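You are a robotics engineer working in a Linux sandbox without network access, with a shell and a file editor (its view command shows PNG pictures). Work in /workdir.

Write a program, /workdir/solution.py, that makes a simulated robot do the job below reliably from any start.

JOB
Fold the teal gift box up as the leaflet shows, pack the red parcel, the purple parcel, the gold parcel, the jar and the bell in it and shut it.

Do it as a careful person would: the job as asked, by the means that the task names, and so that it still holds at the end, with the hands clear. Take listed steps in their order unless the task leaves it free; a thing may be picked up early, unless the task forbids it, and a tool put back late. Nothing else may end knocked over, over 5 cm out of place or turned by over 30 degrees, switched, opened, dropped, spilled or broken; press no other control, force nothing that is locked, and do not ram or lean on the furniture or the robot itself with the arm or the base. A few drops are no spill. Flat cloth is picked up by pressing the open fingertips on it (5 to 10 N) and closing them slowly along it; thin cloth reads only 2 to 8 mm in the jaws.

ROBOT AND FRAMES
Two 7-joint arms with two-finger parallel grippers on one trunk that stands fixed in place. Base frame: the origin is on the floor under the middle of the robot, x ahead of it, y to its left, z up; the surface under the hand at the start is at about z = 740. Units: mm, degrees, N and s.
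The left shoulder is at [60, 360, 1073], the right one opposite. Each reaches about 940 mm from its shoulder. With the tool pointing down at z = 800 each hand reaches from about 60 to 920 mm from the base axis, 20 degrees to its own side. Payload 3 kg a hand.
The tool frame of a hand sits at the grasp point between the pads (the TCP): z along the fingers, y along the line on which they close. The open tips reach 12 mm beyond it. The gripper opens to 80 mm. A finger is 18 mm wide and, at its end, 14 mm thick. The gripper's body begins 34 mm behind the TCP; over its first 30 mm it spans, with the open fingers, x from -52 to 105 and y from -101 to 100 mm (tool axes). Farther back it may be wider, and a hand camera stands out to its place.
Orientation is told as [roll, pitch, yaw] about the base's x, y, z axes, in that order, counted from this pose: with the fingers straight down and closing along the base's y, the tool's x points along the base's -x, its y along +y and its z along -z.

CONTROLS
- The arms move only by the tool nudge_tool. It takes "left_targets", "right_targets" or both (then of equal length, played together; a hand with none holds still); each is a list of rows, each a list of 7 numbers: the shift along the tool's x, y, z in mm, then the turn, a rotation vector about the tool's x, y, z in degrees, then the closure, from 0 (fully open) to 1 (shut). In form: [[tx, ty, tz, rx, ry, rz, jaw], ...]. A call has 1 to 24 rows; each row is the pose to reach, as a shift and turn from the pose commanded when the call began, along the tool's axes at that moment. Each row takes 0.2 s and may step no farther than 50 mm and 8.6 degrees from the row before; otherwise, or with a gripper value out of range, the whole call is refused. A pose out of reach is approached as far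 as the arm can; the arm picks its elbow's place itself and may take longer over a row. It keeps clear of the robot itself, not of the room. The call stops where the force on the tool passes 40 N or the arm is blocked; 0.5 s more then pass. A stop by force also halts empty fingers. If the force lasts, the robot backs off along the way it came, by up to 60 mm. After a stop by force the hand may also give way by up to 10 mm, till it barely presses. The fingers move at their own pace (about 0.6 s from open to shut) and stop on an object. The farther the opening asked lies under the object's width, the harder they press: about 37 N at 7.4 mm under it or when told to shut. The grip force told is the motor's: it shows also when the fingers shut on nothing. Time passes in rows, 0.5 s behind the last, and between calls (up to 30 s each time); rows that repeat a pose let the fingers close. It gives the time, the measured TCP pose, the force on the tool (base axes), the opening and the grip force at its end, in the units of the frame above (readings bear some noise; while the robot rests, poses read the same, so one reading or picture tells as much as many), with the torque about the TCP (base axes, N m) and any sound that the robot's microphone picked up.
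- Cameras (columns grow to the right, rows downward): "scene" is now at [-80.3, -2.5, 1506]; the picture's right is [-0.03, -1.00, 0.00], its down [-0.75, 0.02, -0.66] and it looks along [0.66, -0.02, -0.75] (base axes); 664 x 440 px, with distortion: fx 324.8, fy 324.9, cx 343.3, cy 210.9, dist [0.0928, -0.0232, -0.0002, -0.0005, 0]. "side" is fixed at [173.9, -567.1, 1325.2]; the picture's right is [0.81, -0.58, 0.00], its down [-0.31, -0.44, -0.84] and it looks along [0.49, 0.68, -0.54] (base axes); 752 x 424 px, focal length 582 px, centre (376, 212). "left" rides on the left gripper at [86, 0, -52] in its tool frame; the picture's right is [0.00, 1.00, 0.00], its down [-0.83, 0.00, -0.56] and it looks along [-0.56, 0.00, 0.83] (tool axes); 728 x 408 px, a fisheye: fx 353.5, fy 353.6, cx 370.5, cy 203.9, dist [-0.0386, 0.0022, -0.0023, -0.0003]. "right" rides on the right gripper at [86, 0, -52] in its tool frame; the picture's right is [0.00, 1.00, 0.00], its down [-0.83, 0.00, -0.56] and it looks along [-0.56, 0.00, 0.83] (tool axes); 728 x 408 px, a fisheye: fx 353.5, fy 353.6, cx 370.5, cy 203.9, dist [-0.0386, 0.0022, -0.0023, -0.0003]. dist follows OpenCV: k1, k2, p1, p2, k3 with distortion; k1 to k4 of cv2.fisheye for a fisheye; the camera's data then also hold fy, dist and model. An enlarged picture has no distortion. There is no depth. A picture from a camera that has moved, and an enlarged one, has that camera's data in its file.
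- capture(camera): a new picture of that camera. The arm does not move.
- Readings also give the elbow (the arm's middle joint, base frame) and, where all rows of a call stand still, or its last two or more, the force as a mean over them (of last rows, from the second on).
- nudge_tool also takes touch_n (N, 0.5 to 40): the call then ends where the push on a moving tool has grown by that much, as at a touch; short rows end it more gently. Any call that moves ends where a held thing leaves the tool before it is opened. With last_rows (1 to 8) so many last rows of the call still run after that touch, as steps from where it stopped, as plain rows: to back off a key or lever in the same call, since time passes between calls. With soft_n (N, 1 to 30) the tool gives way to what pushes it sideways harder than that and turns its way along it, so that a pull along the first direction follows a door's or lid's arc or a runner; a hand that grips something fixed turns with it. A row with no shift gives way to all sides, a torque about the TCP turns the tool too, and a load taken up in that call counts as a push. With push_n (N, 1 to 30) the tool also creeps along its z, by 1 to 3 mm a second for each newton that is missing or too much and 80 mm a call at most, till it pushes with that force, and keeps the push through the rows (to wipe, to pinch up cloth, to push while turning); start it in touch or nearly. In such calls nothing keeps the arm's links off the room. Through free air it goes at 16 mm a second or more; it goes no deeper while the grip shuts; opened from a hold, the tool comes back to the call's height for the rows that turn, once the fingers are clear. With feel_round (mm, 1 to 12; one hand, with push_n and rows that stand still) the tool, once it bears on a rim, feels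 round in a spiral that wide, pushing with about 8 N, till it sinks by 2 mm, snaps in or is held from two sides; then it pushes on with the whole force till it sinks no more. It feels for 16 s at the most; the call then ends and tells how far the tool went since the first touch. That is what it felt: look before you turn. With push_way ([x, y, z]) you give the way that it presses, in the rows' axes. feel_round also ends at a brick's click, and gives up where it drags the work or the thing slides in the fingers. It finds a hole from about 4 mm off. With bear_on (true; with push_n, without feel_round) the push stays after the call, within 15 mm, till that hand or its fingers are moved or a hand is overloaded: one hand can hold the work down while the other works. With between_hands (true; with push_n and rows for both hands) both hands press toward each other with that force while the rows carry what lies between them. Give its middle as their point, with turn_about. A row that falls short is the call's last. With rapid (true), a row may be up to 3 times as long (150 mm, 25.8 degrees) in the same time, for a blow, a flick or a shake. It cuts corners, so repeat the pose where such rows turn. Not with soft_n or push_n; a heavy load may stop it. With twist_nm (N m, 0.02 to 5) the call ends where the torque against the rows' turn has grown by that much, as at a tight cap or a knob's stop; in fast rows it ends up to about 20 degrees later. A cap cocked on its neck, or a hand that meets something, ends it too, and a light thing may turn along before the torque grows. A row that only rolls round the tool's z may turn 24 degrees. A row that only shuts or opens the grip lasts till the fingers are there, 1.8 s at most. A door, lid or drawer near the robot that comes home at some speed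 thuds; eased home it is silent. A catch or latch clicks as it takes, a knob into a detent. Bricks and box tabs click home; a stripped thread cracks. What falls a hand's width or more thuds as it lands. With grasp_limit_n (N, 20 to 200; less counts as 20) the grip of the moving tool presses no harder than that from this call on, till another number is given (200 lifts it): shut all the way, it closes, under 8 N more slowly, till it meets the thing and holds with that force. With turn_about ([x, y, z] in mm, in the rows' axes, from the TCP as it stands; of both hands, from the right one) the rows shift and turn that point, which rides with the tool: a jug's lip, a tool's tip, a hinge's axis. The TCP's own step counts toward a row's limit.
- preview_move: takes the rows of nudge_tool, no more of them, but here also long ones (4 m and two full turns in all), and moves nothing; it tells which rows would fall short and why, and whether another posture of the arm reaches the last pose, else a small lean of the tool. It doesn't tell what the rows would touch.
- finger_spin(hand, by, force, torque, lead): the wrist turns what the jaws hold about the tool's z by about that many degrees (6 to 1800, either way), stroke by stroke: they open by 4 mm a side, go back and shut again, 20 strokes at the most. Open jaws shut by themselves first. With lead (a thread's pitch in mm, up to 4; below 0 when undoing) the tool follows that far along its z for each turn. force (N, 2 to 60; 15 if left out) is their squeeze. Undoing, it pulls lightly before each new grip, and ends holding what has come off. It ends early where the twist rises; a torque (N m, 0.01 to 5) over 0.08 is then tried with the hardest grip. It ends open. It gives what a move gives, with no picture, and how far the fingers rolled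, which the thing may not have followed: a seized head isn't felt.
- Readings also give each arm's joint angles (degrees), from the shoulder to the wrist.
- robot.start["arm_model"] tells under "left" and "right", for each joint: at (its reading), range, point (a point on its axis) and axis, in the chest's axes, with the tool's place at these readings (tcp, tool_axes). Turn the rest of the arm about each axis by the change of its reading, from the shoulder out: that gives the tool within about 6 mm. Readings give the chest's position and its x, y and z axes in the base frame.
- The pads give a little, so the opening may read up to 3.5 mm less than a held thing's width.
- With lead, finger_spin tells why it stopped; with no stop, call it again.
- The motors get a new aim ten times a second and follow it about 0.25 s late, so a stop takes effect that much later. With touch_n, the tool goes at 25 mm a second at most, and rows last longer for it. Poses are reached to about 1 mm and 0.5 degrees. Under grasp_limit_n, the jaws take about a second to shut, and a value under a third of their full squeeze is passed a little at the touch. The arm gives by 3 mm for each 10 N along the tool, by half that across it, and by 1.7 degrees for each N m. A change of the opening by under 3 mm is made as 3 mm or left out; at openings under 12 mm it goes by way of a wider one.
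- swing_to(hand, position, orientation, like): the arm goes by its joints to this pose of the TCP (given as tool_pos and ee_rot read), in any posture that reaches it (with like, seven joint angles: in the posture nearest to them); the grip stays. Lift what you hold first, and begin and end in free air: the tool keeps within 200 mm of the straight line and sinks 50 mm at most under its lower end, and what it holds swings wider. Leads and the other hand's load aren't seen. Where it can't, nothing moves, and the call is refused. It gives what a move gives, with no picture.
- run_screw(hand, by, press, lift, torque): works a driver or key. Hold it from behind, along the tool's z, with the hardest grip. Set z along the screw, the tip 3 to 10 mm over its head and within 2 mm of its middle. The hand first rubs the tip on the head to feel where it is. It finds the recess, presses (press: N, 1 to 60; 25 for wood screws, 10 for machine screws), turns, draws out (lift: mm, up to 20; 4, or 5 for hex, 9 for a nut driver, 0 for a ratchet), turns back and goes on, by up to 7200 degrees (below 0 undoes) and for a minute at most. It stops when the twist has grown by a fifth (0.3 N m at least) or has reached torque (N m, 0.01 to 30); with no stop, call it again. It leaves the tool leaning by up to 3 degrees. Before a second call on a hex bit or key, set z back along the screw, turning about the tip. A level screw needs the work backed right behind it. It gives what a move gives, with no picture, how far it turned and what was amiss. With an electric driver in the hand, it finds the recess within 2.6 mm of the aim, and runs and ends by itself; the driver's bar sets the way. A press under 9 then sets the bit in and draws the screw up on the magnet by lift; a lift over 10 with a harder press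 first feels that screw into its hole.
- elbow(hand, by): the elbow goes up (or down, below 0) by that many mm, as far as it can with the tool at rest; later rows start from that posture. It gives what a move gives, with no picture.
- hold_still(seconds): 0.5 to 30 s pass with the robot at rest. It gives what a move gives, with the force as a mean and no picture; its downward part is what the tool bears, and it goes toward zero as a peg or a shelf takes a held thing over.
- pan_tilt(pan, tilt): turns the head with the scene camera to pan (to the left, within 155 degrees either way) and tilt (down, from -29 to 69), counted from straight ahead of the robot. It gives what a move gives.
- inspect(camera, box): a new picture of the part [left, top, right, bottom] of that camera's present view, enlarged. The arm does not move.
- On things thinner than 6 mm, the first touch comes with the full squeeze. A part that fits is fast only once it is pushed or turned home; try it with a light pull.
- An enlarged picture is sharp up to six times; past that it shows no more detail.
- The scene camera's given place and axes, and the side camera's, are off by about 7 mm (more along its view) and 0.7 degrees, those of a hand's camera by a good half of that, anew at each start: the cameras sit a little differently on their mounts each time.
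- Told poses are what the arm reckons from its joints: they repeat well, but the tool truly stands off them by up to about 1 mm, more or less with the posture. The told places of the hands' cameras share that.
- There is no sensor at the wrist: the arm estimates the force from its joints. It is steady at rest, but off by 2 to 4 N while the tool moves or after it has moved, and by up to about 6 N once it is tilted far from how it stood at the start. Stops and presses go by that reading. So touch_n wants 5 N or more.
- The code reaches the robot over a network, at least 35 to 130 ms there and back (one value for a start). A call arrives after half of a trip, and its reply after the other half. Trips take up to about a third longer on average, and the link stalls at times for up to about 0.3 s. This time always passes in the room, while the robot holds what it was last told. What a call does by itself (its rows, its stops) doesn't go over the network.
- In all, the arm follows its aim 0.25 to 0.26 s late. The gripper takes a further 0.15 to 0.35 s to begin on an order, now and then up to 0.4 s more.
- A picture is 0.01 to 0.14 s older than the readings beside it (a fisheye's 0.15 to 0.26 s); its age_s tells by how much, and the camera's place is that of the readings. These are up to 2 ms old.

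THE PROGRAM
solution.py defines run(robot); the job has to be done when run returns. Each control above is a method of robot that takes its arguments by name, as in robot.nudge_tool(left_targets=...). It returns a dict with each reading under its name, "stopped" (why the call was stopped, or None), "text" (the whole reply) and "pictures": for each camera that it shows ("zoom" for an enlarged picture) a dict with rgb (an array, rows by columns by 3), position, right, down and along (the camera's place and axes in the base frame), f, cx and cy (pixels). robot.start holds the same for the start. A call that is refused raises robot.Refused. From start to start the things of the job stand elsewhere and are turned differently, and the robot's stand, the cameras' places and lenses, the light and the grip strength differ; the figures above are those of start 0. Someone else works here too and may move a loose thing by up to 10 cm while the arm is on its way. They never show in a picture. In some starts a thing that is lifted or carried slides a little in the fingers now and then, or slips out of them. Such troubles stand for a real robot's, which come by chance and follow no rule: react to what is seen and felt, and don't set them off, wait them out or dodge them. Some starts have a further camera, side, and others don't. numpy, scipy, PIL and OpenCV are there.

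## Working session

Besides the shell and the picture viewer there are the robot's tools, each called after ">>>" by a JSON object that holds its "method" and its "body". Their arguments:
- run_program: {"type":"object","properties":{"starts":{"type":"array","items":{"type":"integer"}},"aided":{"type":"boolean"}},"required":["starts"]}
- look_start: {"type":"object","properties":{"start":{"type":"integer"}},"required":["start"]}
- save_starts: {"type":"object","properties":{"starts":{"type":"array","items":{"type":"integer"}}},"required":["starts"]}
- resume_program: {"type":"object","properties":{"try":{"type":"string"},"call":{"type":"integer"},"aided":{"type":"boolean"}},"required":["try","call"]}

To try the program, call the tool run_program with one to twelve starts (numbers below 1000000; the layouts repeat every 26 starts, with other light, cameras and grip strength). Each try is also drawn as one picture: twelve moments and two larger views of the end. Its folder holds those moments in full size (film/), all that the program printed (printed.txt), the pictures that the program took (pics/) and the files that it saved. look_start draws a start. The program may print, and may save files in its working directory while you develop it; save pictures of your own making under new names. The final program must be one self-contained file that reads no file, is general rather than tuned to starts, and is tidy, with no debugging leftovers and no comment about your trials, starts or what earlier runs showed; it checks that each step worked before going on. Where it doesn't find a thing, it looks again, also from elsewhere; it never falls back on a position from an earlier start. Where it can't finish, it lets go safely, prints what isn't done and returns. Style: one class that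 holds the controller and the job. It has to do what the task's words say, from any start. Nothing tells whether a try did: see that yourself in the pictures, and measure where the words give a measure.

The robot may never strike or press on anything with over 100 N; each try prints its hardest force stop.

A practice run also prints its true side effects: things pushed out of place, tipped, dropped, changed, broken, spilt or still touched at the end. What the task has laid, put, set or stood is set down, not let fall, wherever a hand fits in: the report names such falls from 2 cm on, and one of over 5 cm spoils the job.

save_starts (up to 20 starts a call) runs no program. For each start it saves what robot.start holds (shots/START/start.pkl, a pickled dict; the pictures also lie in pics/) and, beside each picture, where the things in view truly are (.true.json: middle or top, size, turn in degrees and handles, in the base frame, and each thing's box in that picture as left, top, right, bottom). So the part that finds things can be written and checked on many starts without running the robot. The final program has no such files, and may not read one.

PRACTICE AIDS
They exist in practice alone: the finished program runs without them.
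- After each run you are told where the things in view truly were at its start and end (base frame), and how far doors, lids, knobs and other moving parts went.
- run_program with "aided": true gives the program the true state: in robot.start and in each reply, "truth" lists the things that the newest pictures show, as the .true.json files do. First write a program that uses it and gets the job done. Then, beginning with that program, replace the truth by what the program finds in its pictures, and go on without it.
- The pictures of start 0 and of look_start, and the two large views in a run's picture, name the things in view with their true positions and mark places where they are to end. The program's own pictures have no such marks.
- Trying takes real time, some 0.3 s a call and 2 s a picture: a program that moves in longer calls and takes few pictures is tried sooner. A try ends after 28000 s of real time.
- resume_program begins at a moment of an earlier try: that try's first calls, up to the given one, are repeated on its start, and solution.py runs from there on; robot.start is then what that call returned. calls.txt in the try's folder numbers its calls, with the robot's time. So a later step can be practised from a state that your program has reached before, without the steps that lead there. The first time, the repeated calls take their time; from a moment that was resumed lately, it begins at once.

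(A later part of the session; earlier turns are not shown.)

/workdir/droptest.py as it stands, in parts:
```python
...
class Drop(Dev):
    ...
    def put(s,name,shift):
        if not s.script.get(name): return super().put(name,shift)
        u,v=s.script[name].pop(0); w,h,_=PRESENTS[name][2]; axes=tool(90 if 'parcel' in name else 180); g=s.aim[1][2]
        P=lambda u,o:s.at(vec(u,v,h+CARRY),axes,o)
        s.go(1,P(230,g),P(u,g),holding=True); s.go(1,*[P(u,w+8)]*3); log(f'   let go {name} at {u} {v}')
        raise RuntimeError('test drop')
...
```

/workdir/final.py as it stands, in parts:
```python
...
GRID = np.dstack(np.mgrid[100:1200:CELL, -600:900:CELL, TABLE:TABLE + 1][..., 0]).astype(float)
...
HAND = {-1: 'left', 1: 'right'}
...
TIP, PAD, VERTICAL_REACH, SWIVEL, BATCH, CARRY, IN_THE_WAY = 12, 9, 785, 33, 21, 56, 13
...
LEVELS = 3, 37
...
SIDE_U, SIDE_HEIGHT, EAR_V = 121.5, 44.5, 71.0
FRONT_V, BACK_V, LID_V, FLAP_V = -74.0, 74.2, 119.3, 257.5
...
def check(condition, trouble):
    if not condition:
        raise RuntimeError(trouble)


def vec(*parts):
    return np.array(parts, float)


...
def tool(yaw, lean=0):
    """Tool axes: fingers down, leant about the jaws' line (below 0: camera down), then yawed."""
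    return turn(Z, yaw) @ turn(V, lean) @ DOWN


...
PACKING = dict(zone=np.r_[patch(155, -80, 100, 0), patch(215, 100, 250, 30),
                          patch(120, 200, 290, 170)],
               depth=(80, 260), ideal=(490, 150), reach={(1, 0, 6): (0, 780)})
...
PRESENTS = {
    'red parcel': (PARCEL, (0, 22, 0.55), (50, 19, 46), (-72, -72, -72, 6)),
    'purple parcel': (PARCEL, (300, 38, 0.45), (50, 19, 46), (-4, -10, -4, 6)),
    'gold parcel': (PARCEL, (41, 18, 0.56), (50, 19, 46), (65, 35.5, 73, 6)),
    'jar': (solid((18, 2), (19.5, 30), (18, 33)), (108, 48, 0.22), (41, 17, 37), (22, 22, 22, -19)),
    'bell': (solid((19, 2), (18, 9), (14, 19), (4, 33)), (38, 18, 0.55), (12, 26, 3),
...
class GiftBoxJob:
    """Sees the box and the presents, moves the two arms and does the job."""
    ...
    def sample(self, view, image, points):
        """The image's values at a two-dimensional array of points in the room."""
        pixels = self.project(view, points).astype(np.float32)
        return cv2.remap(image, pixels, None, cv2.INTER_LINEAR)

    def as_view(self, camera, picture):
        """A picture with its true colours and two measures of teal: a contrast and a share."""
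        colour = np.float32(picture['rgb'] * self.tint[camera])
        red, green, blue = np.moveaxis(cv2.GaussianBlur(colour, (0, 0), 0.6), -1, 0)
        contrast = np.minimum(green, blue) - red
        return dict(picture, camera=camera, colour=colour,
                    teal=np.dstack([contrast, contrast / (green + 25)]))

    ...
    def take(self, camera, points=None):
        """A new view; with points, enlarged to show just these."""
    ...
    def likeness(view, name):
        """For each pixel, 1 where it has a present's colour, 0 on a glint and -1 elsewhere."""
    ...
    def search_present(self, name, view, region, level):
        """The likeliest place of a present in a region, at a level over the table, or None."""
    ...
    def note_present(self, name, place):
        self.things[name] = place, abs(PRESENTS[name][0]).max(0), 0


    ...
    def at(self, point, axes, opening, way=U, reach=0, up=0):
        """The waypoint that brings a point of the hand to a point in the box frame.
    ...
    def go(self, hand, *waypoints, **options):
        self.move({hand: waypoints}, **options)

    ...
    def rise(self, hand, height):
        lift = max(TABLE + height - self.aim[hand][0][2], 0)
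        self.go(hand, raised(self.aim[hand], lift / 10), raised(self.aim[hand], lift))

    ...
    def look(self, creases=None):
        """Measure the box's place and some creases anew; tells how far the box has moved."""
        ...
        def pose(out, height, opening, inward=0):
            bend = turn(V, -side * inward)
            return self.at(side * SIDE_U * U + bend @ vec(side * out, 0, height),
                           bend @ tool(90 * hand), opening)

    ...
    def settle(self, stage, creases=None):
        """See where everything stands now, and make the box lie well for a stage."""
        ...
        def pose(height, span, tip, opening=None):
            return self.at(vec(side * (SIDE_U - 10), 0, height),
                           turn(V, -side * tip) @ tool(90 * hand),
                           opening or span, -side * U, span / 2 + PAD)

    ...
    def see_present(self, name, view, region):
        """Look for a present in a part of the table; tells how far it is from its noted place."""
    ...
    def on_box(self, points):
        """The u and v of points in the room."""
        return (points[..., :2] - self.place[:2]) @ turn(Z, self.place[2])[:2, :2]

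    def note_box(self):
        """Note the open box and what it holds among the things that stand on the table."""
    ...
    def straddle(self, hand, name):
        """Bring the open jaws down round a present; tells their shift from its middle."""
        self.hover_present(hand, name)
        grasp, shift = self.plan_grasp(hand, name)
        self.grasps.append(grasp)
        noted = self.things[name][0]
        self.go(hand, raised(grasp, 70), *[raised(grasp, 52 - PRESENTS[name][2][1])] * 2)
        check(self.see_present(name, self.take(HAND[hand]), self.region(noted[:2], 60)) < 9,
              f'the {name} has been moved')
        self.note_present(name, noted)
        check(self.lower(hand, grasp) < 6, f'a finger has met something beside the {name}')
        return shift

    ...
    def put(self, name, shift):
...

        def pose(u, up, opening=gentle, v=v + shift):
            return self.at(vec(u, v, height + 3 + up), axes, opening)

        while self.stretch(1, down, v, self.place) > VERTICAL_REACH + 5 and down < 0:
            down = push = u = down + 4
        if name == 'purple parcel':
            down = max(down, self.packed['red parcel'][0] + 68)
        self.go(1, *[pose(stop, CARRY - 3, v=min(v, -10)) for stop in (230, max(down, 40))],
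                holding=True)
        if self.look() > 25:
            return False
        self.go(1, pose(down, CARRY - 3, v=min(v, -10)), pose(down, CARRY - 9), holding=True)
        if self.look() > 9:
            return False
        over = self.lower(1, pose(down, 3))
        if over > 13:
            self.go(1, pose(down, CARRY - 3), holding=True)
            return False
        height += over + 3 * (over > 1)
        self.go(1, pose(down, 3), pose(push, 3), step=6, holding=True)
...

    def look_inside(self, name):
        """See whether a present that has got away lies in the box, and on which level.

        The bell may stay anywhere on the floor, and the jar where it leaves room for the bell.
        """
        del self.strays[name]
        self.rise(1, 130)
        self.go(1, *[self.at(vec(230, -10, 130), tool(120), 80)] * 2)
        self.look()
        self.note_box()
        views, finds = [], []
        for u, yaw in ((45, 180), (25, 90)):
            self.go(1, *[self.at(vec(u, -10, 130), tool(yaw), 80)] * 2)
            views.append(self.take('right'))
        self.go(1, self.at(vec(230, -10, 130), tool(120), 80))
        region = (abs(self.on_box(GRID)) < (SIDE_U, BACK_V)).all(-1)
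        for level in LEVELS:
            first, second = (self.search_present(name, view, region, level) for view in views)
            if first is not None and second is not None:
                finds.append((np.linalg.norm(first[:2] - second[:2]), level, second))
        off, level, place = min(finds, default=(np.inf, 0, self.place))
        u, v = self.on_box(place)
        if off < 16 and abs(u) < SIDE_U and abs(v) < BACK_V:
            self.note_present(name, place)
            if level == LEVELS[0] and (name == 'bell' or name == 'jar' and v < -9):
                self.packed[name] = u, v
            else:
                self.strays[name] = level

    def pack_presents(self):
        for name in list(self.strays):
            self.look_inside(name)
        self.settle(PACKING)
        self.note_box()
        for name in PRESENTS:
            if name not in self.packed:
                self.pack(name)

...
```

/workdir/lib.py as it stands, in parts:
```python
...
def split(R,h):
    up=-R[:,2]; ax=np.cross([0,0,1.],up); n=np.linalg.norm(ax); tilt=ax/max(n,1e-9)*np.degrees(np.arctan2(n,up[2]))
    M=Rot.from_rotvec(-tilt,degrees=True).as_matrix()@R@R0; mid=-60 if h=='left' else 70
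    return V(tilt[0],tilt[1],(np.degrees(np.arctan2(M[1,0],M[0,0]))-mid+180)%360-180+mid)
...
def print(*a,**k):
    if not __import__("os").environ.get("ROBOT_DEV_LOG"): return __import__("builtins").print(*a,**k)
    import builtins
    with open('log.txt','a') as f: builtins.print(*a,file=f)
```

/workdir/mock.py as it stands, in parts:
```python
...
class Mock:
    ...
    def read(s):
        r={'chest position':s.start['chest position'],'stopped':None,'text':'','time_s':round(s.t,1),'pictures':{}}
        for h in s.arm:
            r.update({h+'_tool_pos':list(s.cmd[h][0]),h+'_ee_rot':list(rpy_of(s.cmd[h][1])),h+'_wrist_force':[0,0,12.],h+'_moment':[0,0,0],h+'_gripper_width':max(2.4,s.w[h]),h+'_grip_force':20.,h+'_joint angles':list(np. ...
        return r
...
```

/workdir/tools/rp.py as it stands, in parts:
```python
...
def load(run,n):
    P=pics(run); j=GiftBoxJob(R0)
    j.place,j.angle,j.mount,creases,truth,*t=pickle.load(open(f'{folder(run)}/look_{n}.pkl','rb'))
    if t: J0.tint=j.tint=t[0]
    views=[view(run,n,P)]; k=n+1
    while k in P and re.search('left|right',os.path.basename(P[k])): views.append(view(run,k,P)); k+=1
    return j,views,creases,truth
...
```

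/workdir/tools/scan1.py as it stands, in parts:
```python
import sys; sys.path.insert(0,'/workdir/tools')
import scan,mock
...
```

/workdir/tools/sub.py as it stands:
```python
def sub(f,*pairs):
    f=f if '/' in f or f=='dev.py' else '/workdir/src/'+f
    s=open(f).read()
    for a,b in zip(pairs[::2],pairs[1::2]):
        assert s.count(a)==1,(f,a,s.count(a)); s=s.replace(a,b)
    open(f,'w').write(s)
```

```bash
cd /workdir; for k in 0 2 21 4; do echo == $k; sed -n '/pack_presents/,$p' runs/122_start$k/log.txt | grep -v " look (\| stay (\| conf (\|^#" | cut -c1-170 | head -34; done
```

```text
== 0
  place (493 184 -90) margin 15 edge 413
   let go red parcel at 20 -10
!! pack_presents: test drop
   inside red parcel: strays {'red parcel': 3} packed False at (19 -5) true (21 -10) z760.0 tilt 0
   let go jar at 70 -19
!! pack_presents: test drop
   inside jar: strays {'jar': 37} packed False at (69 -19) true (71 -19) z793.0 tilt 0
   let go jar at 22 -19
!! pack_presents: test drop
   inside jar: strays {} packed True at (24 -15) true (24 -17) z759.0 tilt 0
   let go bell at 22 -12
!! pack_presents: test drop
   inside bell: strays {'bell': 37} packed False at (31 39) true (19 57) z756.0 tilt 127
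!! pack_presents: the bell is not in the grip
   inside bell: strays {'bell': 37} packed False at (32 39) true (20 57) z756.0 tilt 127
!! pack_presents: the bell has been moved
   inside bell: strays {'bell': 37} packed False at (33 39) true (19 57) z756.0 tilt 127
!! pack_presents: the bell is not in the grip
   inside bell: strays {} packed False at (37 51) true (19 57) z756.0 tilt 127
!! pack_presents: the bell has been moved
!! pack_presents: the bell has been moved
!! pack_presents: the bell has been moved
!! pack_presents: the bell has been moved
!! pack_presents: the bell has been moved
!! Not done: pack the presents; shut the box
end #672 t1004
== 2
  #329 pack:1601 STOP stopped in row 14 (right hand): the held thing left the tool; the commanded pose is now the measured one
!! pack_presents: stopped in row 14 (right hand): the held thing left the tool; the commanded pose is now the measured one
   inside purple parcel: strays {} packed False at (372 324) true (185 -13) z757.0 tilt 0
   let go gold parcel at 65 -10
!! pack_presents: test drop
   inside gold parcel: strays {'gold parcel': 3} packed False at (66 -4) true (66 -13) z760.0 tilt 0
!! pack_presents: the gold parcel has been moved
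   inside gold parcel: strays {'gold parcel': 3} packed False at (66 -4) true (66 -12) z760.0 tilt 0
  #422 lower:600 STOP stopped in row 9 (right hand): the force on the tool changed by as much as was asked; the commanded pose now lies on the row's line, as far 
  #423 lower:600 STOP stopped in row 4 (right hand): the force on the tool changed by as much as was asked; the commanded pose now lies on the row's line, as far 
!! pack_presents: a finger has met something beside the gold parcel
   inside gold parcel: strays {'gold parcel': 3} packed False at (66 -4) true (66 -12) z760.0 tilt 0
!! pack_presents: the gold parcel has been moved
   inside gold parcel: strays {'gold parcel': 3} packed False at (66 -3) true (66 -11) z760.0 tilt 0
!! pack_presents: the gold parcel has been moved
   inside gold parcel: strays {'gold parcel': 3} packed False at (66 -3) true (66 -11) z760.0 tilt 0
!! pack_presents: the gold parcel has been moved
   inside gold parcel: strays {'gold parcel': 37} packed False at (59 -11) true (66 -12) z760.0 tilt 0
!! pack_presents: the bell has been moved
   inside gold parcel: strays {'gold parcel': 3} packed False at (66 -2) true (66 -10) z760.0 tilt 0
   let go jar at 40 -19
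!! pack_presents: test drop
   inside jar: strays {} packed True at (22 -18) true (19 -21) z763.0 tilt 89
   let go bell at 30 15
!! pack_presents: test drop
   inside bell: strays {} packed False at (398 -52) true (11 42) z756.0 tilt 127
!! pack_presents: the bell is not where it was seen
!! pack_presents: the bell has been moved
!! Not done: pack the presents; shut the box
end #627 t922
== 21
  place (547 192 -90) margin 16 edge 467
   let go red parcel at 105 -10
!! pack_presents: test drop
   inside red parcel: strays {} packed False at (277 4) true (86 -10) z768.0 tilt 90
!! pack_presents: the red parcel has been moved
!! pack_presents: the red parcel has been moved
  #399 lower:600 STOP stopped in row 5 (right hand): the force on the tool changed by as much as was asked; the commanded pose now lies on the row's line, as far 
  #400 lower:600 STOP stopped in row 3 (right hand): the force on the tool changed by as much as was asked; the commanded pose now lies on the row's line, as far 
!! pack_presents: a finger has met something beside the red parcel
!! pack_presents: the red parcel has been moved
!! pack_presents: the red parcel has been moved
!! pack_presents: the red parcel has been moved
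  #446 lower:600 STOP stopped in row 4 (right hand): the force on the tool changed by as much as was asked; the commanded pose now lies on the row's line, as far 
  #447 lower:600 STOP stopped in row 3 (right hand): the force on the tool changed by as much as was asked; the commanded pose now lies on the row's line, as far 
!! pack_presents: a finger has met something beside the red parcel
!! pack_presents: the red parcel has been moved
!! pack_presents: the red parcel has been moved
  #483 lower:600 STOP stopped in row 5 (right hand): the force on the tool changed by as much as was asked; the commanded pose now lies on the row's line, as far 
  #484 lower:600 STOP stopped in row 3 (right hand): the force on the tool changed by as much as was asked; the commanded pose now lies on the row's line, as far 
!! pack_presents: a finger has met something beside the red parcel
!! pack_presents: the red parcel has been moved
!! Not done: pack the presents; shut the box
end #497 t761
== 4
  place (481 296 -90) margin 18 edge 401
   let go gold parcel at 95 -10
!! pack_presents: test drop
   inside gold parcel: strays {'gold parcel': 37} packed False at (65 -9) true (65 -11) z768.0 tilt 90
  place (491 184 -90) margin 18 edge 401
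  #483 take_tray:871 STOP stopped in row 2 (right hand): the force on the tool passed its limit at 40 N (the readings are from after the stop); the commanded pose is 
!! pack_presents: stopped in row 2 (right hand): the force on the tool passed its limit at 40 N (the readings are from after the stop); the commanded pose is now the meas
   inside gold parcel: strays {'gold parcel': 37} packed False at (62 -8) true (61 -10) z767.0 tilt 90
  place (491 184 -90) margin 17 edge 401
  #510 take_tray:871 STOP stopped in row 2 (right hand): the force on the tool passed its limit at 40 N (the readings are from after the stop); the commanded pose is 
!! pack_presents: stopped in row 2 (right hand): the force on the tool passed its limit at 40 N (the readings are from after the stop); the commanded pose is now the meas
   inside gold parcel: strays {'gold parcel': 37} packed False at (63 -6) true (61 -10) z767.0 tilt 90
  place (481 168 -90) margin 16 edge 401
  #537 take_tray:871 STOP stopped in row 2 (right hand): the force on the tool passed its limit at 40 N (the readings are from after the stop); the commanded pose is 
!! pack_presents: stopped in row 2 (right hand): the force on the tool passed its limit at 40 N (the readings are from after the stop); the commanded pose is now the meas
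   inside gold parcel: strays {'gold parcel': 37} packed False at (61 -5) true (60 -6) z767.0 tilt 90
  place (491 184 -90) margin 17 edge 401
  #564 take_tray:871 STOP stopped in row 2 (right hand): the force on the tool passed its limit at 40 N (the readings are from after the stop); the commanded pose is 
!! pack_presents: stopped in row 2 (right hand): the force on the tool passed its limit at 40 N (the readings are from after the stop); the commanded pose is now the meas
   inside gold parcel: strays {'gold parcel': 37} packed False at (61 -8) true (59 -8) z767.0 tilt 90
  place (491 176 -90) margin 15 edge 401
  #591 take_tray:871 STOP stopped in row 2 (right hand): the force on the tool passed its limit at 40 N (the readings are from after the stop); the commanded pose is 
!! pack_presents: stopped in row 2 (right hand): the force on the tool passed its limit at 40 N (the readings are from after the stop); the commanded pose is now the meas
   inside gold parcel: strays {'gold parcel': 37} packed False at (59 -10) true (59 -10) z767.0 tilt 90
  place (491 184 -90) margin 17 edge 401
  #618 take_tray:871 STOP stopped in row 2 (right hand): the force on the tool passed its limit at 40 N (the readings are from after the stop); the commanded pose is 
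!! pack_presents: stopped in row 2 (right hand): the force on the tool passed its limit at 40 N (the readings are from after the stop); the commanded pose is now the meas
   inside gold parcel: strays {'gold parcel': 37} packed False at (60 -10) true (58 -14) z766.0 tilt 90
  place (491 176 -90) margin 15 edge 401
  #646 take_tray:871 STOP stopped in row 2 (right hand): the force on the tool passed its limit at 40 N (the readings are from after the stop); the commanded pose is 
!! pack_presents: stopped in row 2 (right hand): the force on the tool passed its limit at 40 N (the readings are from after the stop); the commanded pose is now the meas
   inside gold parcel: strays {'gold parcel': 37} packed False at (59 -13) true (58 -14) z766.0 tilt 90
  place (481 168 -90) margin 16 edge 401
  #673 take_tray:871 STOP stopped in row 2 (right hand): the force on the tool passed its limit at 40 N (the readings are from after the stop); the commanded pose is 
```

```bash
cd /workdir; for k in 0 2; do grep -n "look_inside\|inside " runs/122_start$k/full.txt | cut -c1-90 | tail -42 | grep -B4 "inside bell" | head -12; done; sed -n '/let go gold/,/let go jar/p' runs/122_start2/full.txt | grep "see gold\|!!\|put:\|pick:\|set_aside\|slide" | cut -c1-120 | tail -50; ls runs/122_start0/pics | tail -4; ls runs/122_start0/view_* | tail -3
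```

```text
511:#531 t795 look_inside:1621 R(230 -9 142) F(0 -1 -2) w79.8 g0 q(21 14 15 132 -6 34 11) 
513:#536 t798 look_inside:1626 R(44 -10 143) F(1 -0 -1) w79.8 g0 q(28 34 25 103 -18 47 -28
514:#538 t801 look_inside:1626 R(24 -10 143) F(1 1 -3) w79.8 g0 q(43 34 9 99 -6 47 55) WT8
515:#540 t803 look_inside:1628 R(229 -10 142) F(-0 0 -3) w79.8 g0 q(24 14 12 133 -5 34 11)
516:   inside bell: strays {'bell': 37} packed False at (31 39) true (19 57) z756.0 tilt 1
--
534:#557 t831 look_inside:1621 R(229 -11 142) F(1 1 -3) w79.8 g0 q(20 14 16 133 -7 34 12) 
536:#562 t834 look_inside:1626 R(44 -10 142) F(-1 1 -1) w79.8 g0 q(27 34 26 103 -20 47 -27
537:#564 t838 look_inside:1626 R(24 -10 142) F(-1 -0 -2) w79.8 g0 q(43 34 9 99 -7 47 56) W
538:#566 t840 look_inside:1628 R(230 -11 142) F(-0 1 -1) w79.8 g0 q(23 14 13 133 -5 34 11)
539:   inside bell: strays {'bell': 37} packed False at (32 39) true (20 57) z756.0 tilt 1
--
579:#588 t870 look_inside:1621 R(230 -9 142) F(0 -1 -1) w80.1 g0 q(24 16 16 129 -8 36 14) 
581:#592 t872 look_inside:1626 R(45 -10 142) F(0 -1 -1) w80.1 g0 q(30 37 25 98 -20 50 -27)
582:#594 t875 look_inside:1626 R(25 -10 142) F(0 -2 -2) w80.1 g0 q(45 37 9 94 -7 50 56) WT
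583:#596 t877 look_inside:1628 R(230 -9 142) F(-0 -1 -1) w80.1 g0 q(26 16 13 129 -6 35 12)
584:   inside bell: strays {} packed False at (398 -52) true (11 42) z756.0 tilt 127
!! pack_presents: test drop
  #395 see gold parcel scene off16 (495 152 186) err (22 5) 5
  #398 see gold parcel right off20 (476 149 180) err (3 2) -1
  #400 see gold parcel right off13 (490 147 179) err (17 0) -2
!! pack_presents: the gold parcel has been moved
  #416 see gold parcel scene off14 (492 152 187) err (19 5) 6
  #419 see gold parcel right off16 (477 149 180) err (4 2) -1
  #421 see gold parcel right off6 (483 148 179) err (10 1) -2
!! pack_presents: a finger has met something beside the gold parcel
  #439 see gold parcel scene off18 (496 152 187) err (23 5) 6
  #442 see gold parcel right off21 (477 148 180) err (4 1) -1
  #444 see gold parcel right off21 (498 147 180) err (25 0) -1
!! pack_presents: the gold parcel has been moved
  #459 see gold parcel scene off17 (496 152 187) err (23 5) 6
  #462 see gold parcel right off21 (477 149 180) err (4 2) -1
  #464 see gold parcel right off13 (490 148 179) err (17 1) -2
!! pack_presents: the gold parcel has been moved
  #480 see gold parcel scene off13 (492 152 187) err (19 5) 6
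  #483 see gold parcel right off16 (478 149 180) err (5 2) -1
  #485 see gold parcel right off31 (509 146 179) err (36 -1) -2
!! pack_presents: the gold parcel has been moved
  #501 see gold parcel scene off67 (463 132 109) err (-10 -15) -72
!! pack_presents: the bell has been moved
  #522 see gold parcel scene off8 (477 150 6) err (4 3) 5
  #525 see gold parcel right off6 (479 149 180) err (6 2) -1
  #527 see gold parcel right off3 (482 148 180) err (9 1) -1
#529 t792 pick:1493 R(63 10 34) F(1 -1 -0) w55.8 g0 q(29 49 23 96 -26 41 65) RS92 RB89 RF90 IW97 WT82 FW89 BW40 LB89 RW5
#530 t793 pick:1494 R(64 11 34) F(1 -2 -1) w48.3 g9 q(29 49 23 96 -26 41 65) RS92 RB89 RF90 IW97 WT82 FW89 BW40 LB89 RW5
#531 t794 pick:1497 R(64 11 86) F(-0 -0 -2) w48.3 g9 q(26 43 26 98 -25 45 64) RS92 RB89 RF90 WT82 IW97 FW89 BW40 RW52 LI
#532 t797 put:1560 R(65 -10 87) F(-0 -2 -2) w48.3 g8 q(27 41 26 102 -25 43 66) RS92 RF90 WT82 IW97 FW89 RB89 BW40 LF90 R
#537 t799 put:1564 R(64 21 81) F(-0 -1 -1) w48.3 g8 q(27 44 25 96 -25 45 63) RS92 RB89 RF90 WT82 BW40 IW97 FW89 RW52 LID
#543 t805 put:1572 R(35 20 37) F(1 -2 -1) w48.3 g9 q(31 52 23 88 -26 44 64) RB89 BW40 RS92 IW97 WT82 FW89 RF90 LB89 LID0
#544 t807 put:1573 R(72 21 34) F(0 -1 -0) w48.3 g9 q(27 49 24 96 -28 41 64) RS92 RB89 RF90 BW40 IW97 WT82 FW89 RW52 LID0
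#545 t809 put:1576 R(71 21 104) F(-0 0 -1) w55.3 g0 q(25 41 27 98 -24 46 62) RS92 RB89 RF90 WT82 BW40 IW97 FW89 RW52 LID
  #546 see gold parcel right off3 (489 142 180) err (6 1) -1
#554 t820 pick:1493 R(479 -21 29) F(0 -2 -1) w46.1 g0 q(-13 22 19 149 -34 12 -15) LW52 LS92
#555 t822 pick:1494 R(479 -21 30) F(0 -2 -1) w40.1 g13 q(-13 22 19 149 -34 12 -15) LW52 LS92
#556 t823 pick:1497 R(479 -21 85) F(1 -2 -1) w40.1 g14 q(-24 11 33 152 -18 19 -27) LW52 LS92
709_right.json
709_right.png
711_right.json
711_right.png
runs/122_start0/view_96.pkl
runs/122_start0/view_98.pkl
runs/122_start0/view_99.pkl
```

```bash
cd /workdir; python - <<'E'
from PIL import Image, ImageDraw
import glob,pickle,json,numpy as np
def pic(run,n):
    v=pickle.load(open(f'runs/{run}/view_{n}.pkl','rb'))
    for f in sorted(glob.glob(f'runs/{run}/pics/*_right.json')):
        if 'true' in f: continue
        j=json.load(open(f))
        if np.allclose(j['position'],v['position'],atol=0.06) and np.allclose(j['along'],v['along'],atol=2e-4) and abs(j['age_s']-v['age_s'])<1e-3: return f[:-5]+'.png'
W=Image.new('RGB',(2*728,2*408))
for i,(r,n) in enumerate([('122_start0',537),('122_start0',539),('122_start2',593),('122_start2',595)]):
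    p=pic(r,n); print(p); W.paste(Image.open(p),(i%2*728,i//2*408))
W.save('/tmp/m.png')
E
```

```text
runs/122_start0/pics/579_right.png
runs/122_start0/pics/581_right.png
runs/122_start2/pics/633_right.png
runs/122_start2/pics/635_right.png
```

View /tmp/m.png

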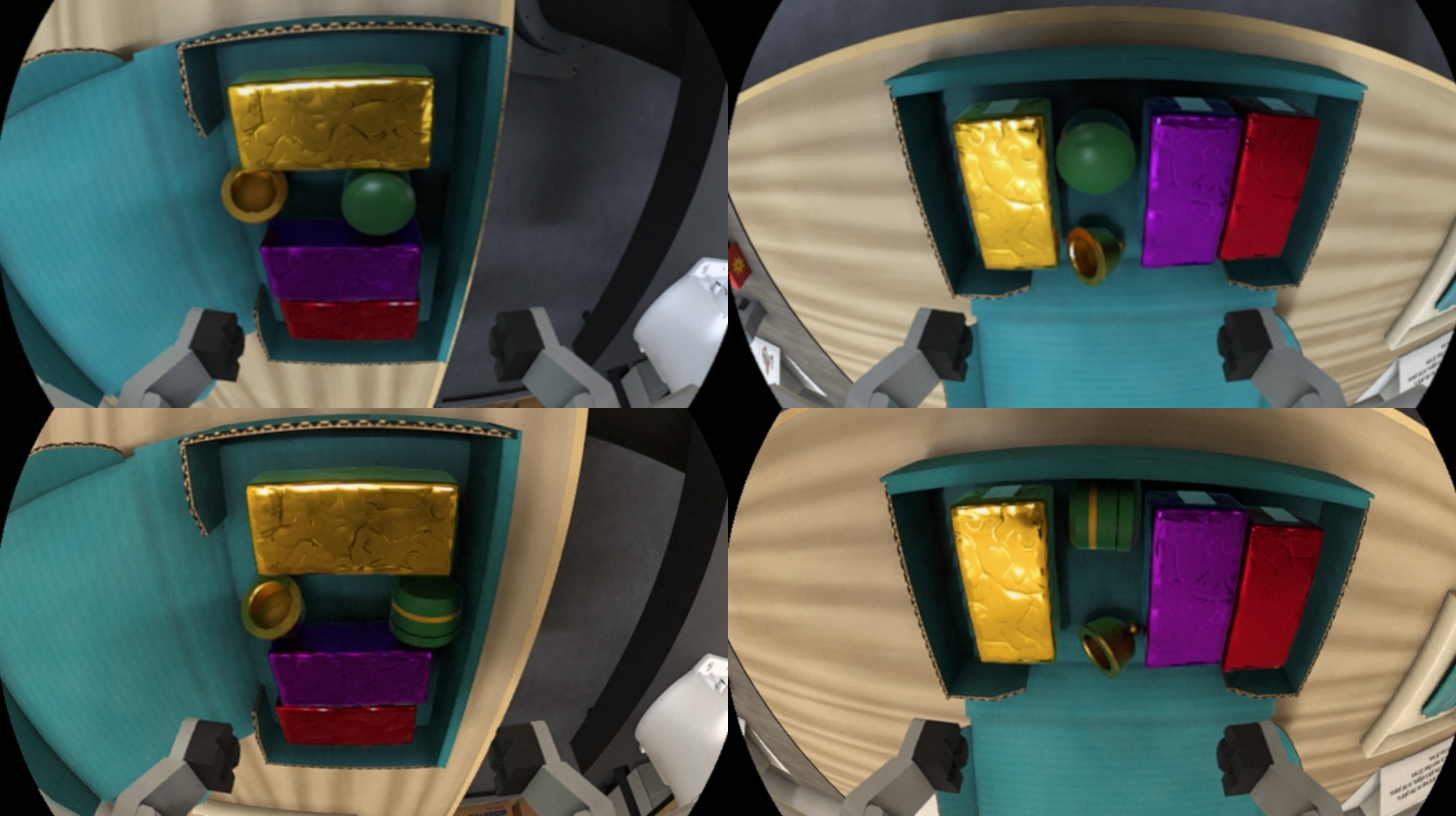

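```bash
cd /workdir; python - <<'E'
import sys,re; sys.path.insert(0,'/workdir/tools')
from sub import sub
s=open('src/j_pack.py').read()
a=s.index('    def look_inside'); b=s.index('    def pack_presents')
s=s[:a]+'''    def locate_inside(self, name, views):
        """The level and place at which two views agree on a present in the box, or two Nones."""
        region = (abs(self.on_box(GRID)) < (SIDE_U, BACK_V)).all(-1)
        finds = [(16, None, None)]
        for level in LEVELS:
            one, other = (self.search_present(name, view, region, level) for view in views)
            if one is not None and other is not None and abs(self.on_box(one)[0]) < SIDE_U:
                finds.append((np.linalg.norm(one[:2] - other[:2]), level, other))
        return min(finds, key=lambda find: find[0])[1:]

    def bell_in_gap(self, view):
        """Whether the bell shows behind the jar's place, standing or lying."""
        gap = (abs(self.on_box(GRID) - (22, 47)) < (18, 24)).all(-1)
        return (self.sample(view, self.likeness(view, 'bell'), GRID + 18 * Z)[gap] > 0).mean() > 0.1

    def look_inside(self, name):
        """See whether a present that has got away lies in the box, and if it may stay there."""
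        del self.strays[name]
        self.rise(1, 130)
        self.go(1, *[self.at(vec(230, -10, 130), tool(120), 80)] * 2)
        self.look()
        self.note_box()
        views = []
        for u, yaw in ((45, 180), (25, 90)):
            self.go(1, *[self.at(vec(u, -10, 130), tool(yaw), 80)] * 2)
            views.append(self.take('right'))
        self.go(1, self.at(vec(230, -10, 130), tool(120), 80))
        level, place = self.locate_inside(name, views)
        if name == 'bell' and self.bell_in_gap(views[1]):
            self.packed[name] = PRESENTS[name][3][2:]
        elif name == 'jar' and level == LEVELS[0] and self.on_box(place)[1] < -9:
            self.packed[name] = self.on_box(place)
        elif level:
            self.note_present(name, place)
            self.strays[name] = level

'''+s[b:]
open('src/j_pack.py','w').write(s)
sub('j_pack.py',
"""        self.settle(PACKING)
        self.note_box()
        for name in PRESENTS:""","""        if not self.strays and len(self.packed) < len(PRESENTS):
            self.settle(PACKING)
        self.note_box()
        for name in PRESENTS:""",
"""        self.go(1, *[pose(stop, CARRY - 3, v=min(v, -10)) for stop in (230, max(down, 40))],
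                holding=True)
""","""        lane = min(v, -10)
        self.go(1, pose(230, CARRY - 3, v=lane), pose(88, CARRY - 3, v=lane),
                pose(max(down, 40), CARRY - 9, v=lane), holding=True)
""",
"pose(down, CARRY - 3, v=min(v, -10)), pose(down, CARRY - 9)","pose(down, CARRY - 9, v=lane), pose(down, CARRY - 9)",
"""        check(self.see_present(name, self.take(HAND[hand]), self.region(noted[:2], 60)) < 9,
              f'the {name} has been moved')
""","""        off = self.see_present(name, self.take(HAND[hand]), self.region(noted[:2], 60))
        check(off < (40 if name in self.strays else 9), f'the {name} has been moved')
""")
E
python tools/build.py; awk 'length>100' final.py
cat > /tmp/t.py <<'E'
import sys; sys.path.insert(0,'/workdir')
from final import *
import glob,pickle,json,re
from PIL import Image
def pic(run,n):
    v=pickle.load(open(f'runs/{run}/view_{n}.pkl','rb'))
    for f in sorted(glob.glob(f'runs/{run}/pics/*_right.json')):
        if 'true' in f: continue
        j=json.load(open(f))
        if np.allclose(j['position'],v['position'],atol=0.06) and np.allclose(j['along'],v['along'],atol=2e-4) and abs(j['age_s']-v['age_s'])<1e-3: return dict(v,rgb=np.array(Image.open(f[:-5]+'.png').convert('RGB')))
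for run in ('122_start0','122_start2','122_start4','122_start21'):
    L=open(f'runs/{run}/full.txt').read().split('\n')
    states=sorted(int(re.search(r'state_(\d+)',f).group(1)) for f in glob.glob(f'runs/{run}/state_*'))
    for i,l in enumerate(L):
        if l.startswith('   inside'):
            ns=[int(re.match(r'#(\d+)',x).group(1)) for x in L[i-3:i-1]]
            j=GiftBoxJob.__new__(GiftBoxJob); j.__dict__.update(pickle.load(open(f'runs/{run}/state_{max(s for s in states if s<ns[0])}.pkl','rb')))
            vs=[j.as_view('right',pic(run,n+1)) for n in ns]; name=l[10:l.index(':')]
            gap=(abs(j.on_box(GRID)-(22,47))<(18,24)).all(-1)
            sh=(j.sample(vs[1],j.likeness(vs[1],'bell'),GRID+18*Z)[gap]>0).mean()
            lv,pl=j.locate_inside(name,vs)
            print(run,name,f'bellshare {sh:.2f}',j.bell_in_gap(vs[1]),lv,None if pl is None else j.on_box(pl).round(),l[l.index('true'):])
E
python /tmp/t.py
```

```text
122_start0 red parcel bellshare 0.00 False 3 [19. -7.] true (21 -10) z760.0 tilt 0
122_start0 jar bellshare 0.00 False 37 [ 69. -20.] true (71 -19) z793.0 tilt 0
122_start0 jar bellshare 0.00 False 3 [ 24. -16.] true (24 -17) z759.0 tilt 0
122_start0 bell bellshare 0.40 True 37 [32. 38.] true (19 57) z756.0 tilt 127
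122_start0 bell bellshare 0.42 True 37 [32. 37.] true (20 57) z756.0 tilt 127
122_start0 bell bellshare 0.38 True 37 [33. 38.] true (19 57) z756.0 tilt 127
122_start0 bell bellshare 0.39 True None None true (19 57) z756.0 tilt 127
122_start2 purple parcel bellshare 0.00 False None None true (185 -13) z757.0 tilt 0
122_start2 gold parcel bellshare 0.00 False 3 [65. -4.] true (66 -13) z760.0 tilt 0
122_start2 gold parcel bellshare 0.00 False 3 [65. -3.] true (66 -12) z760.0 tilt 0
122_start2 gold parcel bellshare 0.00 False 3 [65. -4.] true (66 -12) z760.0 tilt 0
122_start2 gold parcel bellshare 0.00 False 3 [66. -2.] true (66 -11) z760.0 tilt 0
122_start2 gold parcel bellshare 0.00 False 3 [65. -3.] true (66 -11) z760.0 tilt 0
122_start2 gold parcel bellshare 0.00 False 37 [ 58. -10.] true (66 -12) z760.0 tilt 0
122_start2 gold parcel bellshare 0.00 False 3 [66. -3.] true (66 -10) z760.0 tilt 0
122_start2 jar bellshare 0.00 False 3 [ 21. -16.] true (19 -21) z763.0 tilt 89
122_start2 bell bellshare 0.26 True None None true (11 42) z756.0 tilt 127
122_start4 gold parcel bellshare 0.00 False 37 [65. -8.] true (65 -11) z768.0 tilt 90
122_start4 gold parcel bellshare 0.00 False 37 [62. -9.] true (61 -10) z767.0 tilt 90
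122_start4 gold parcel bellshare 0.00 False 37 [63. -5.] true (61 -10) z767.0 tilt 90
122_start4 gold parcel bellshare 0.00 False 37 [62. -4.] true (60 -6) z767.0 tilt 90
122_start4 gold parcel bellshare 0.00 False 37 [61. -7.] true (59 -8) z767.0 tilt 90
122_start4 gold parcel bellshare 0.00 False 37 [ 60. -10.] true (59 -10) z767.0 tilt 90
122_start4 gold parcel bellshare 0.00 False 37 [ 59. -10.] true (58 -14) z766.0 tilt 90
122_start4 gold parcel bellshare 0.00 False 37 [ 60. -14.] true (58 -14) z766.0 tilt 90
122_start4 gold parcel bellshare 0.00 False 37 [ 59. -12.] true (57 -12) z766.0 tilt 90
122_start4 gold parcel bellshare 0.00 False 37 [61. -9.] true (57 -11) z766.0 tilt 90
122_start4 gold parcel bellshare 0.00 False 37 [ 60. -13.] true (59 -14) z766.0 tilt 90
122_start21 red parcel bellshare 0.00 False None None true (86 -10) z768.0 tilt 90
```

```bash
cd /workdir; sed -i 's/P=lambda u,o:s.at(vec(u,v,h+CARRY),axes,o)/P=lambda u,o:s.at(vec(u,v,h+CARRY-6*(u<80)),axes,o)/; s/s.go(1,P(230,g),P(u,g),holding=True)/s.go(1,P(230,g),P(88,g),P(u,g),holding=True)/' droptest.py
cat > solution.py <<'E'
import sys; sys.path.insert(0,'/workdir')
from droptest import *
def run(robot):
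    go(robot,{0:{'gold parcel':[(65,-10)],'jar':[(70,-19)],'bell':[(22,-10)]},
              21:{'purple parcel':[(40,-10)],'jar':[(40,-19)],'bell':[(22,30)]},
              2:{'red parcel':[(-72,6)],'jar':[(22,-19)],'bell':[(30,-10)]}})
E
(timeout 250 python tools/dry.py 0 13 2>&1 | tail -8 | cut -c1-400)
```

```text
0 t616 sw34 edge 409 R[489 216]m16 path m19 R[489 216]m16 push_side[gap8]
13 t821 sw45 edge 208 R[322 120]m-13 r>red [ 748 -204] R[322 120]m-3 r>jar[508 -96] R[322 120]m11 path m11 R[322 120]m11 r[ 307  208 -120]m15 path m22 F[317 168]m17 sw1:16 sw1:0 path m19 L[317 192]m17 l>gold[ 340 -108] S[377 120]m15 hover_side[rj7:1] pick[leaflet5] drag[rj7:0] push_side[gap3] fold_ear[rj7:0 left4] fold_wing[dq45]
```

>>> {"method": "run_program", "body": {"starts": [0,21,2], "aided": true}}

```text
start 0: the program ran to its end; ended at 890 s after 607 calls; force stops 0; side effects: bell was let fall 3 cm into its place; picture: runs/123_start0/film.png
truly, at the start (base frame, mm): teal gift box middle [568.0, 123.0, 741.0], turned 4.0 degrees; red parcel middle [501.0, -100.0, 757.0], turned 152.0 degrees; teal gift box inside top [568.0, 125.0, 743.0], turned 4.0 degrees; purple parcel middle [614.0, -102.0, 757.0], turned -93.0 degrees; gold parcel middle [708.0, -207.0, 757.0], turned -125.0 degrees; jar middle [551.0, -200.0, 756.0], turned 7.0 degrees; bell middle [725.0, -69.0, 757.0], turned 180.0 degrees; teal gift box right back ear middle [705.0, 229.0, 741.0], turned to 0.0 degrees (shut 90.0, open 0.0); red saddle middle [598.0, -345.0, 760.0], turned -5.0 degrees; teal gift box back wall middle [561.0, 220.0, 741.0], turned to -0.0 degrees (shut 90.0, open 0.0); teal gift box right lid wing middle [688.0, 323.0, 741.0], turned to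 0.0 degrees (shut 90.0, open 0.0); teal gift box lid middle [555.0, 311.0, 741.0], turned to 0.0 degrees (shut 90.0, open 0.0); teal gift box right side middle [712.0, 133.0, 741.0], turned to 0.0 degrees (shut 90.0, open 0.0); wooden elephant middle [714.0, -452.0, 791.0], turned -86.0 degrees; red wheel with axle middle [598.0, -470.0, 768.0], turned -69.0 degrees; yellow seat middle [503.0, -345.0, 751.0], turned 3.0 degrees
truly, at the end (base frame, mm): teal gift box middle [483.0, 189.0, 741.0], turned -91.0 degrees; red parcel middle [487.0, 268.0, 760.0], turned 174.0 degrees; teal gift box inside top [485.0, 189.0, 743.0], turned -91.0 degrees; purple parcel middle [490.0, 217.0, 760.0], turned 173.0 degrees; gold parcel middle [484.0, 116.0, 760.0], turned 178.0 degrees; jar middle [459.0, 168.0, 759.0], turned 40.0 degrees; bell middle [531.0, 166.0, 756.0], turned -36.0 degrees; rattle middle [473.0, 665.0, 780.0], turned -90.0 degrees; red wheel with axle middle [518.0, -470.0, 768.0], turned -69.0 degrees; red wheel with axle middle [598.0, -470.0, 768.0], turned -69.0 degrees; yellow seat middle [503.0, -345.0, 751.0], turned 3.0 degrees; wooden elephant middle [714.0, -452.0, 791.0], turned -86.0 degrees; red saddle middle [598.0, -345.0, 760.0], turned -5.0 degrees; teal gift box left side middle [485.0, 311.0, 764.0], turned to 90.4 degrees (shut 90.0, open 0.0); teal gift box left lid wing middle [490.0, 307.0, 766.0], turned to 87.7 degrees (shut 90.0, open 0.0); silver parcel middle [473.0, 780.0, 757.0], turned -88.0 degrees
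truly, parts that move: teal gift box right back ear turns from 90 (shut) to 0 (open) degrees: 0 at the start, -74.3 to 160.4 on the way, 89.4 at the end; teal gift box back wall turns from 90 (shut) to 0 (open) degrees: -0 at the start, -1.4 to 90.5 on the way, 87.4 at the end; teal gift box right lid wing turns from 90 (shut) to 0 (open) degrees: 0 at the start, -0.2 to 97 on the way, 87.8 at the end; teal gift box lid turns from 90 (shut) to 0 (open) degrees: 0 at the start, -0.1 to 95.4 on the way, 95.4 at the end; teal gift box right side turns from 90 (shut) to 0 (open) degrees: 0 at the start, 0 to 159.4 on the way, 91.1 at the end; teal gift box lid flap turns from 90 (shut) to 0 (open) degrees: 0 at the start, -2.6 to 115.8 on the way, 84.2 at the end; teal gift box front wall turns from 90 (shut) to 0 (open) degrees: -0 at the start, -0 to 91.1 on the way, 89.4 at the end; teal gift box left side turns from 90 (shut) to 0 (open) degrees: 0 at the start, 0 to 159.4 on the way, 90.4 at the end

start 21: the program ran to its end; ended at 840 s after 576 calls; force stops 0; side effects: jar was let fall 4 cm into its place; bell was let fall 5 cm into its place; picture: runs/123_start21/film.png
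truly, at the start (base frame, mm): teal gift box middle [656.0, 169.0, 741.0], turned -29.0 degrees; red parcel middle [548.0, -86.0, 757.0], turned 163.0 degrees; teal gift box inside top [657.0, 171.0, 743.0], turned -29.0 degrees; purple parcel middle [646.0, -215.0, 757.0], turned -10.0 degrees; gold parcel middle [792.0, -71.0, 757.0], turned -147.0 degrees; jar middle [526.0, -219.0, 756.0], turned -113.0 degrees; bell middle [684.0, -89.0, 757.0], turned 24.0 degrees; teal gift box left side middle [530.0, 238.0, 741.0], turned to 0.0 degrees (shut 90.0, open 0.0); teal gift box left back ear middle [576.0, 323.0, 741.0], turned to 0.0 degrees (shut 90.0, open 0.0); teal gift box left front ear middle [482.0, 151.0, 741.0], turned to -0.0 degrees (shut 90.0, open 0.0); teal gift box back wall middle [703.0, 254.0, 741.0], turned to -0.0 degrees (shut 90.0, open 0.0); teal gift box front wall middle [610.0, 84.0, 741.0], turned to -0.0 degrees (shut 90.0, open 0.0); teal gift box left lid wing middle [630.0, 401.0, 741.0], turned to 0.0 degrees (shut 90.0, open 0.0); teal gift box wall top middle [597.0, 62.0, 741.0], turned to -0.0 degrees (shut 90.0, open 0.0); teal gift box inner wall middle [585.0, 39.0, 741.0], turned to 0.0 degrees (shut 90.0, open 0.0); teal gift box lid middle [747.0, 334.0, 741.0], turned to 0.0 degrees (shut 90.0, open 0.0)
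truly, at the end (base frame, mm): teal gift box middle [540.0, 198.0, 741.0], turned -91.0 degrees; red parcel middle [547.0, 276.0, 760.0], turned 178.0 degrees; teal gift box inside top [542.0, 198.0, 743.0], turned -91.0 degrees; purple parcel middle [540.0, 226.0, 760.0], turned -2.0 degrees; gold parcel middle [544.0, 126.0, 760.0], turned 178.0 degrees; jar middle [517.0, 183.0, 763.0], turned -8.0 degrees; bell middle [570.0, 177.0, 760.0], turned 49.0 degrees; rattle middle [523.0, 665.0, 780.0], turned -90.0 degrees; red wheel with axle middle [568.0, -470.0, 768.0], turned -69.0 degrees; red wheel with axle middle [648.0, -470.0, 768.0], turned -69.0 degrees; yellow seat middle [553.0, -345.0, 751.0], turned 3.0 degrees; teal gift box left lid wing middle [546.0, 316.0, 768.0], turned to 87.8 degrees (shut 90.0, open 0.0); teal gift box left side middle [542.0, 319.0, 764.0], turned to 91.1 degrees (shut 90.0, open 0.0); teal gift box left front ear middle [471.0, 292.0, 763.0], turned to 89.6 degrees (shut 90.0, open 0.0); silver parcel middle [523.0, 780.0, 757.0], turned -88.0 degrees; red saddle middle [648.0, -345.0, 760.0], turned -5.0 degrees
truly, parts that move: teal gift box left side turns from 90 (shut) to 0 (open) degrees: 0 at the start, 0 to 159.1 on the way, 91.1 at the end; teal gift box left back ear turns from 90 (shut) to 0 (open) degrees: 0 at the start, -73.5 to 160.8 on the way, 89.4 at the end; teal gift box left front ear turns from 90 (shut) to 0 (open) degrees: -0 at the start, -73.6 to 158.2 on the way, 89.6 at the end; teal gift box back wall turns from 90 (shut) to 0 (open) degrees: -0 at the start, -1.4 to 90.5 on the way, 87.5 at the end; teal gift box front wall turns from 90 (shut) to 0 (open) degrees: -0 at the start, -0.2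 to 91.2 on the way, 89.4 at the end; teal gift box left lid wing turns from 90 (shut) to 0 (open) degrees: 0 at the start, 0 to 93.5 on the way, 87.8 at the end; teal gift box wall top turns from 90 (shut) to 0 (open) degrees: -0 at the start, -0 to 99.4 on the way, 81.6 at the end; teal gift box inner wall turns from 90 (shut) to 0 (open) degrees: 0 at the start, 0 to 107.3 on the way, 97.4 at the end

start 2: the program ran to its end; ended at 739 s after 450 calls; force stops 1, the hardest at 40 N; side effects: red parcel was let fall 3 cm into its place; picture: runs/123_start2/film.png
truly, at the start (base frame, mm): teal gift box middle [532.0, 159.0, 741.0], turned 18.0 degrees; red parcel middle [470.0, -79.0, 757.0], turned -2.0 degrees; teal gift box inside top [531.0, 160.0, 743.0], turned 18.0 degrees; purple parcel middle [808.0, -160.0, 757.0], turned -145.0 degrees; gold parcel middle [656.0, -165.0, 757.0], turned 176.0 degrees; jar middle [466.0, -269.0, 756.0], turned 79.0 degrees; bell middle [437.0, -186.0, 757.0], turned 104.0 degrees; red saddle middle [548.0, -395.0, 760.0], turned -5.0 degrees; teal gift box right side middle [669.0, 204.0, 741.0], turned to 0.0 degrees (shut 90.0, open 0.0); yellow seat middle [453.0, -395.0, 751.0], turned 3.0 degrees; teal gift box right back ear middle [639.0, 295.0, 741.0], turned to 0.0 degrees (shut 90.0, open 0.0); teal gift box right front ear middle [700.0, 109.0, 741.0], turned to -0.0 degrees (shut 90.0, open 0.0); teal gift box back wall middle [502.0, 251.0, 741.0], turned to -0.0 degrees (shut 90.0, open 0.0); teal gift box front wall middle [562.0, 67.0, 741.0], turned to -0.0 degrees (shut 90.0, open 0.0); wish box leaflet middle [905.0, 138.0, 873.0], turned -93.0 degrees; red wheel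 with axle middle [548.0, -520.0, 768.0], turned -69.0 degrees
truly, at the end (base frame, mm): teal gift box middle [490.0, 100.0, 741.0], turned -89.0 degrees; red parcel middle [492.0, 174.0, 760.0], turned 1.0 degrees; teal gift box inside top [492.0, 100.0, 743.0], turned -89.0 degrees; purple parcel middle [808.0, -160.0, 757.0], turned -145.0 degrees; gold parcel middle [656.0, -165.0, 757.0], turned 176.0 degrees; jar middle [466.0, -269.0, 756.0], turned 79.0 degrees; bell middle [437.0, -186.0, 757.0], turned 104.0 degrees; rattle middle [423.0, 615.0, 780.0], turned -90.0 degrees; red wheel with axle middle [468.0, -520.0, 768.0], turned -69.0 degrees; red wheel with axle middle [548.0, -520.0, 768.0], turned -69.0 degrees; wooden elephant middle [664.0, -502.0, 791.0], turned -86.0 degrees; red saddle middle [548.0, -395.0, 760.0], turned -5.0 degrees; yellow seat middle [453.0, -395.0, 751.0], turned 3.0 degrees; silver parcel middle [423.0, 730.0, 757.0], turned -88.0 degrees; hamper tray middle [603.0, 690.0, 755.0], turned -90.0 degrees; folded teal t-shirt middle [601.0, 735.0, 754.0], turned -90.0 degrees
truly, parts that move: teal gift box right side turns from 90 (shut) to 0 (open) degrees: 0 at the start, 0 to 159.1 on the way, 91.5 at the end; teal gift box right back ear turns from 90 (shut) to 0 (open) degrees: 0 at the start, -73.3 to 160 on the way, 89 at the end; teal gift box right front ear turns from 90 (shut) to 0 (open) degrees: -0 at the start, -73.4 to 158.2 on the way, 89.6 at the end; teal gift box back wall turns from 90 (shut) to 0 (open) degrees: -0 at the start, -1.4 to 47.8 on the way, 34.4 at the end; teal gift box front wall turns from 90 (shut) to 0 (open) degrees: -0 at the start, -0 to 91.3 on the way, 89.4 at the end; teal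 gift box lid flap turns from 90 (shut) to 0 (open) degrees: 0 at the start, -2.4 to 105.9 on the way, 59.2 at the end; teal gift box lid turns from 90 (shut) to 0 (open) degrees: -0 at the start, -0.7 to 12.6 on the way, -0.7 at the end; teal gift box left side turns from 90 (shut) to 0 (open) degrees: 0 at the start, 0 to 159.3 on the way, 90.2 at the end
```

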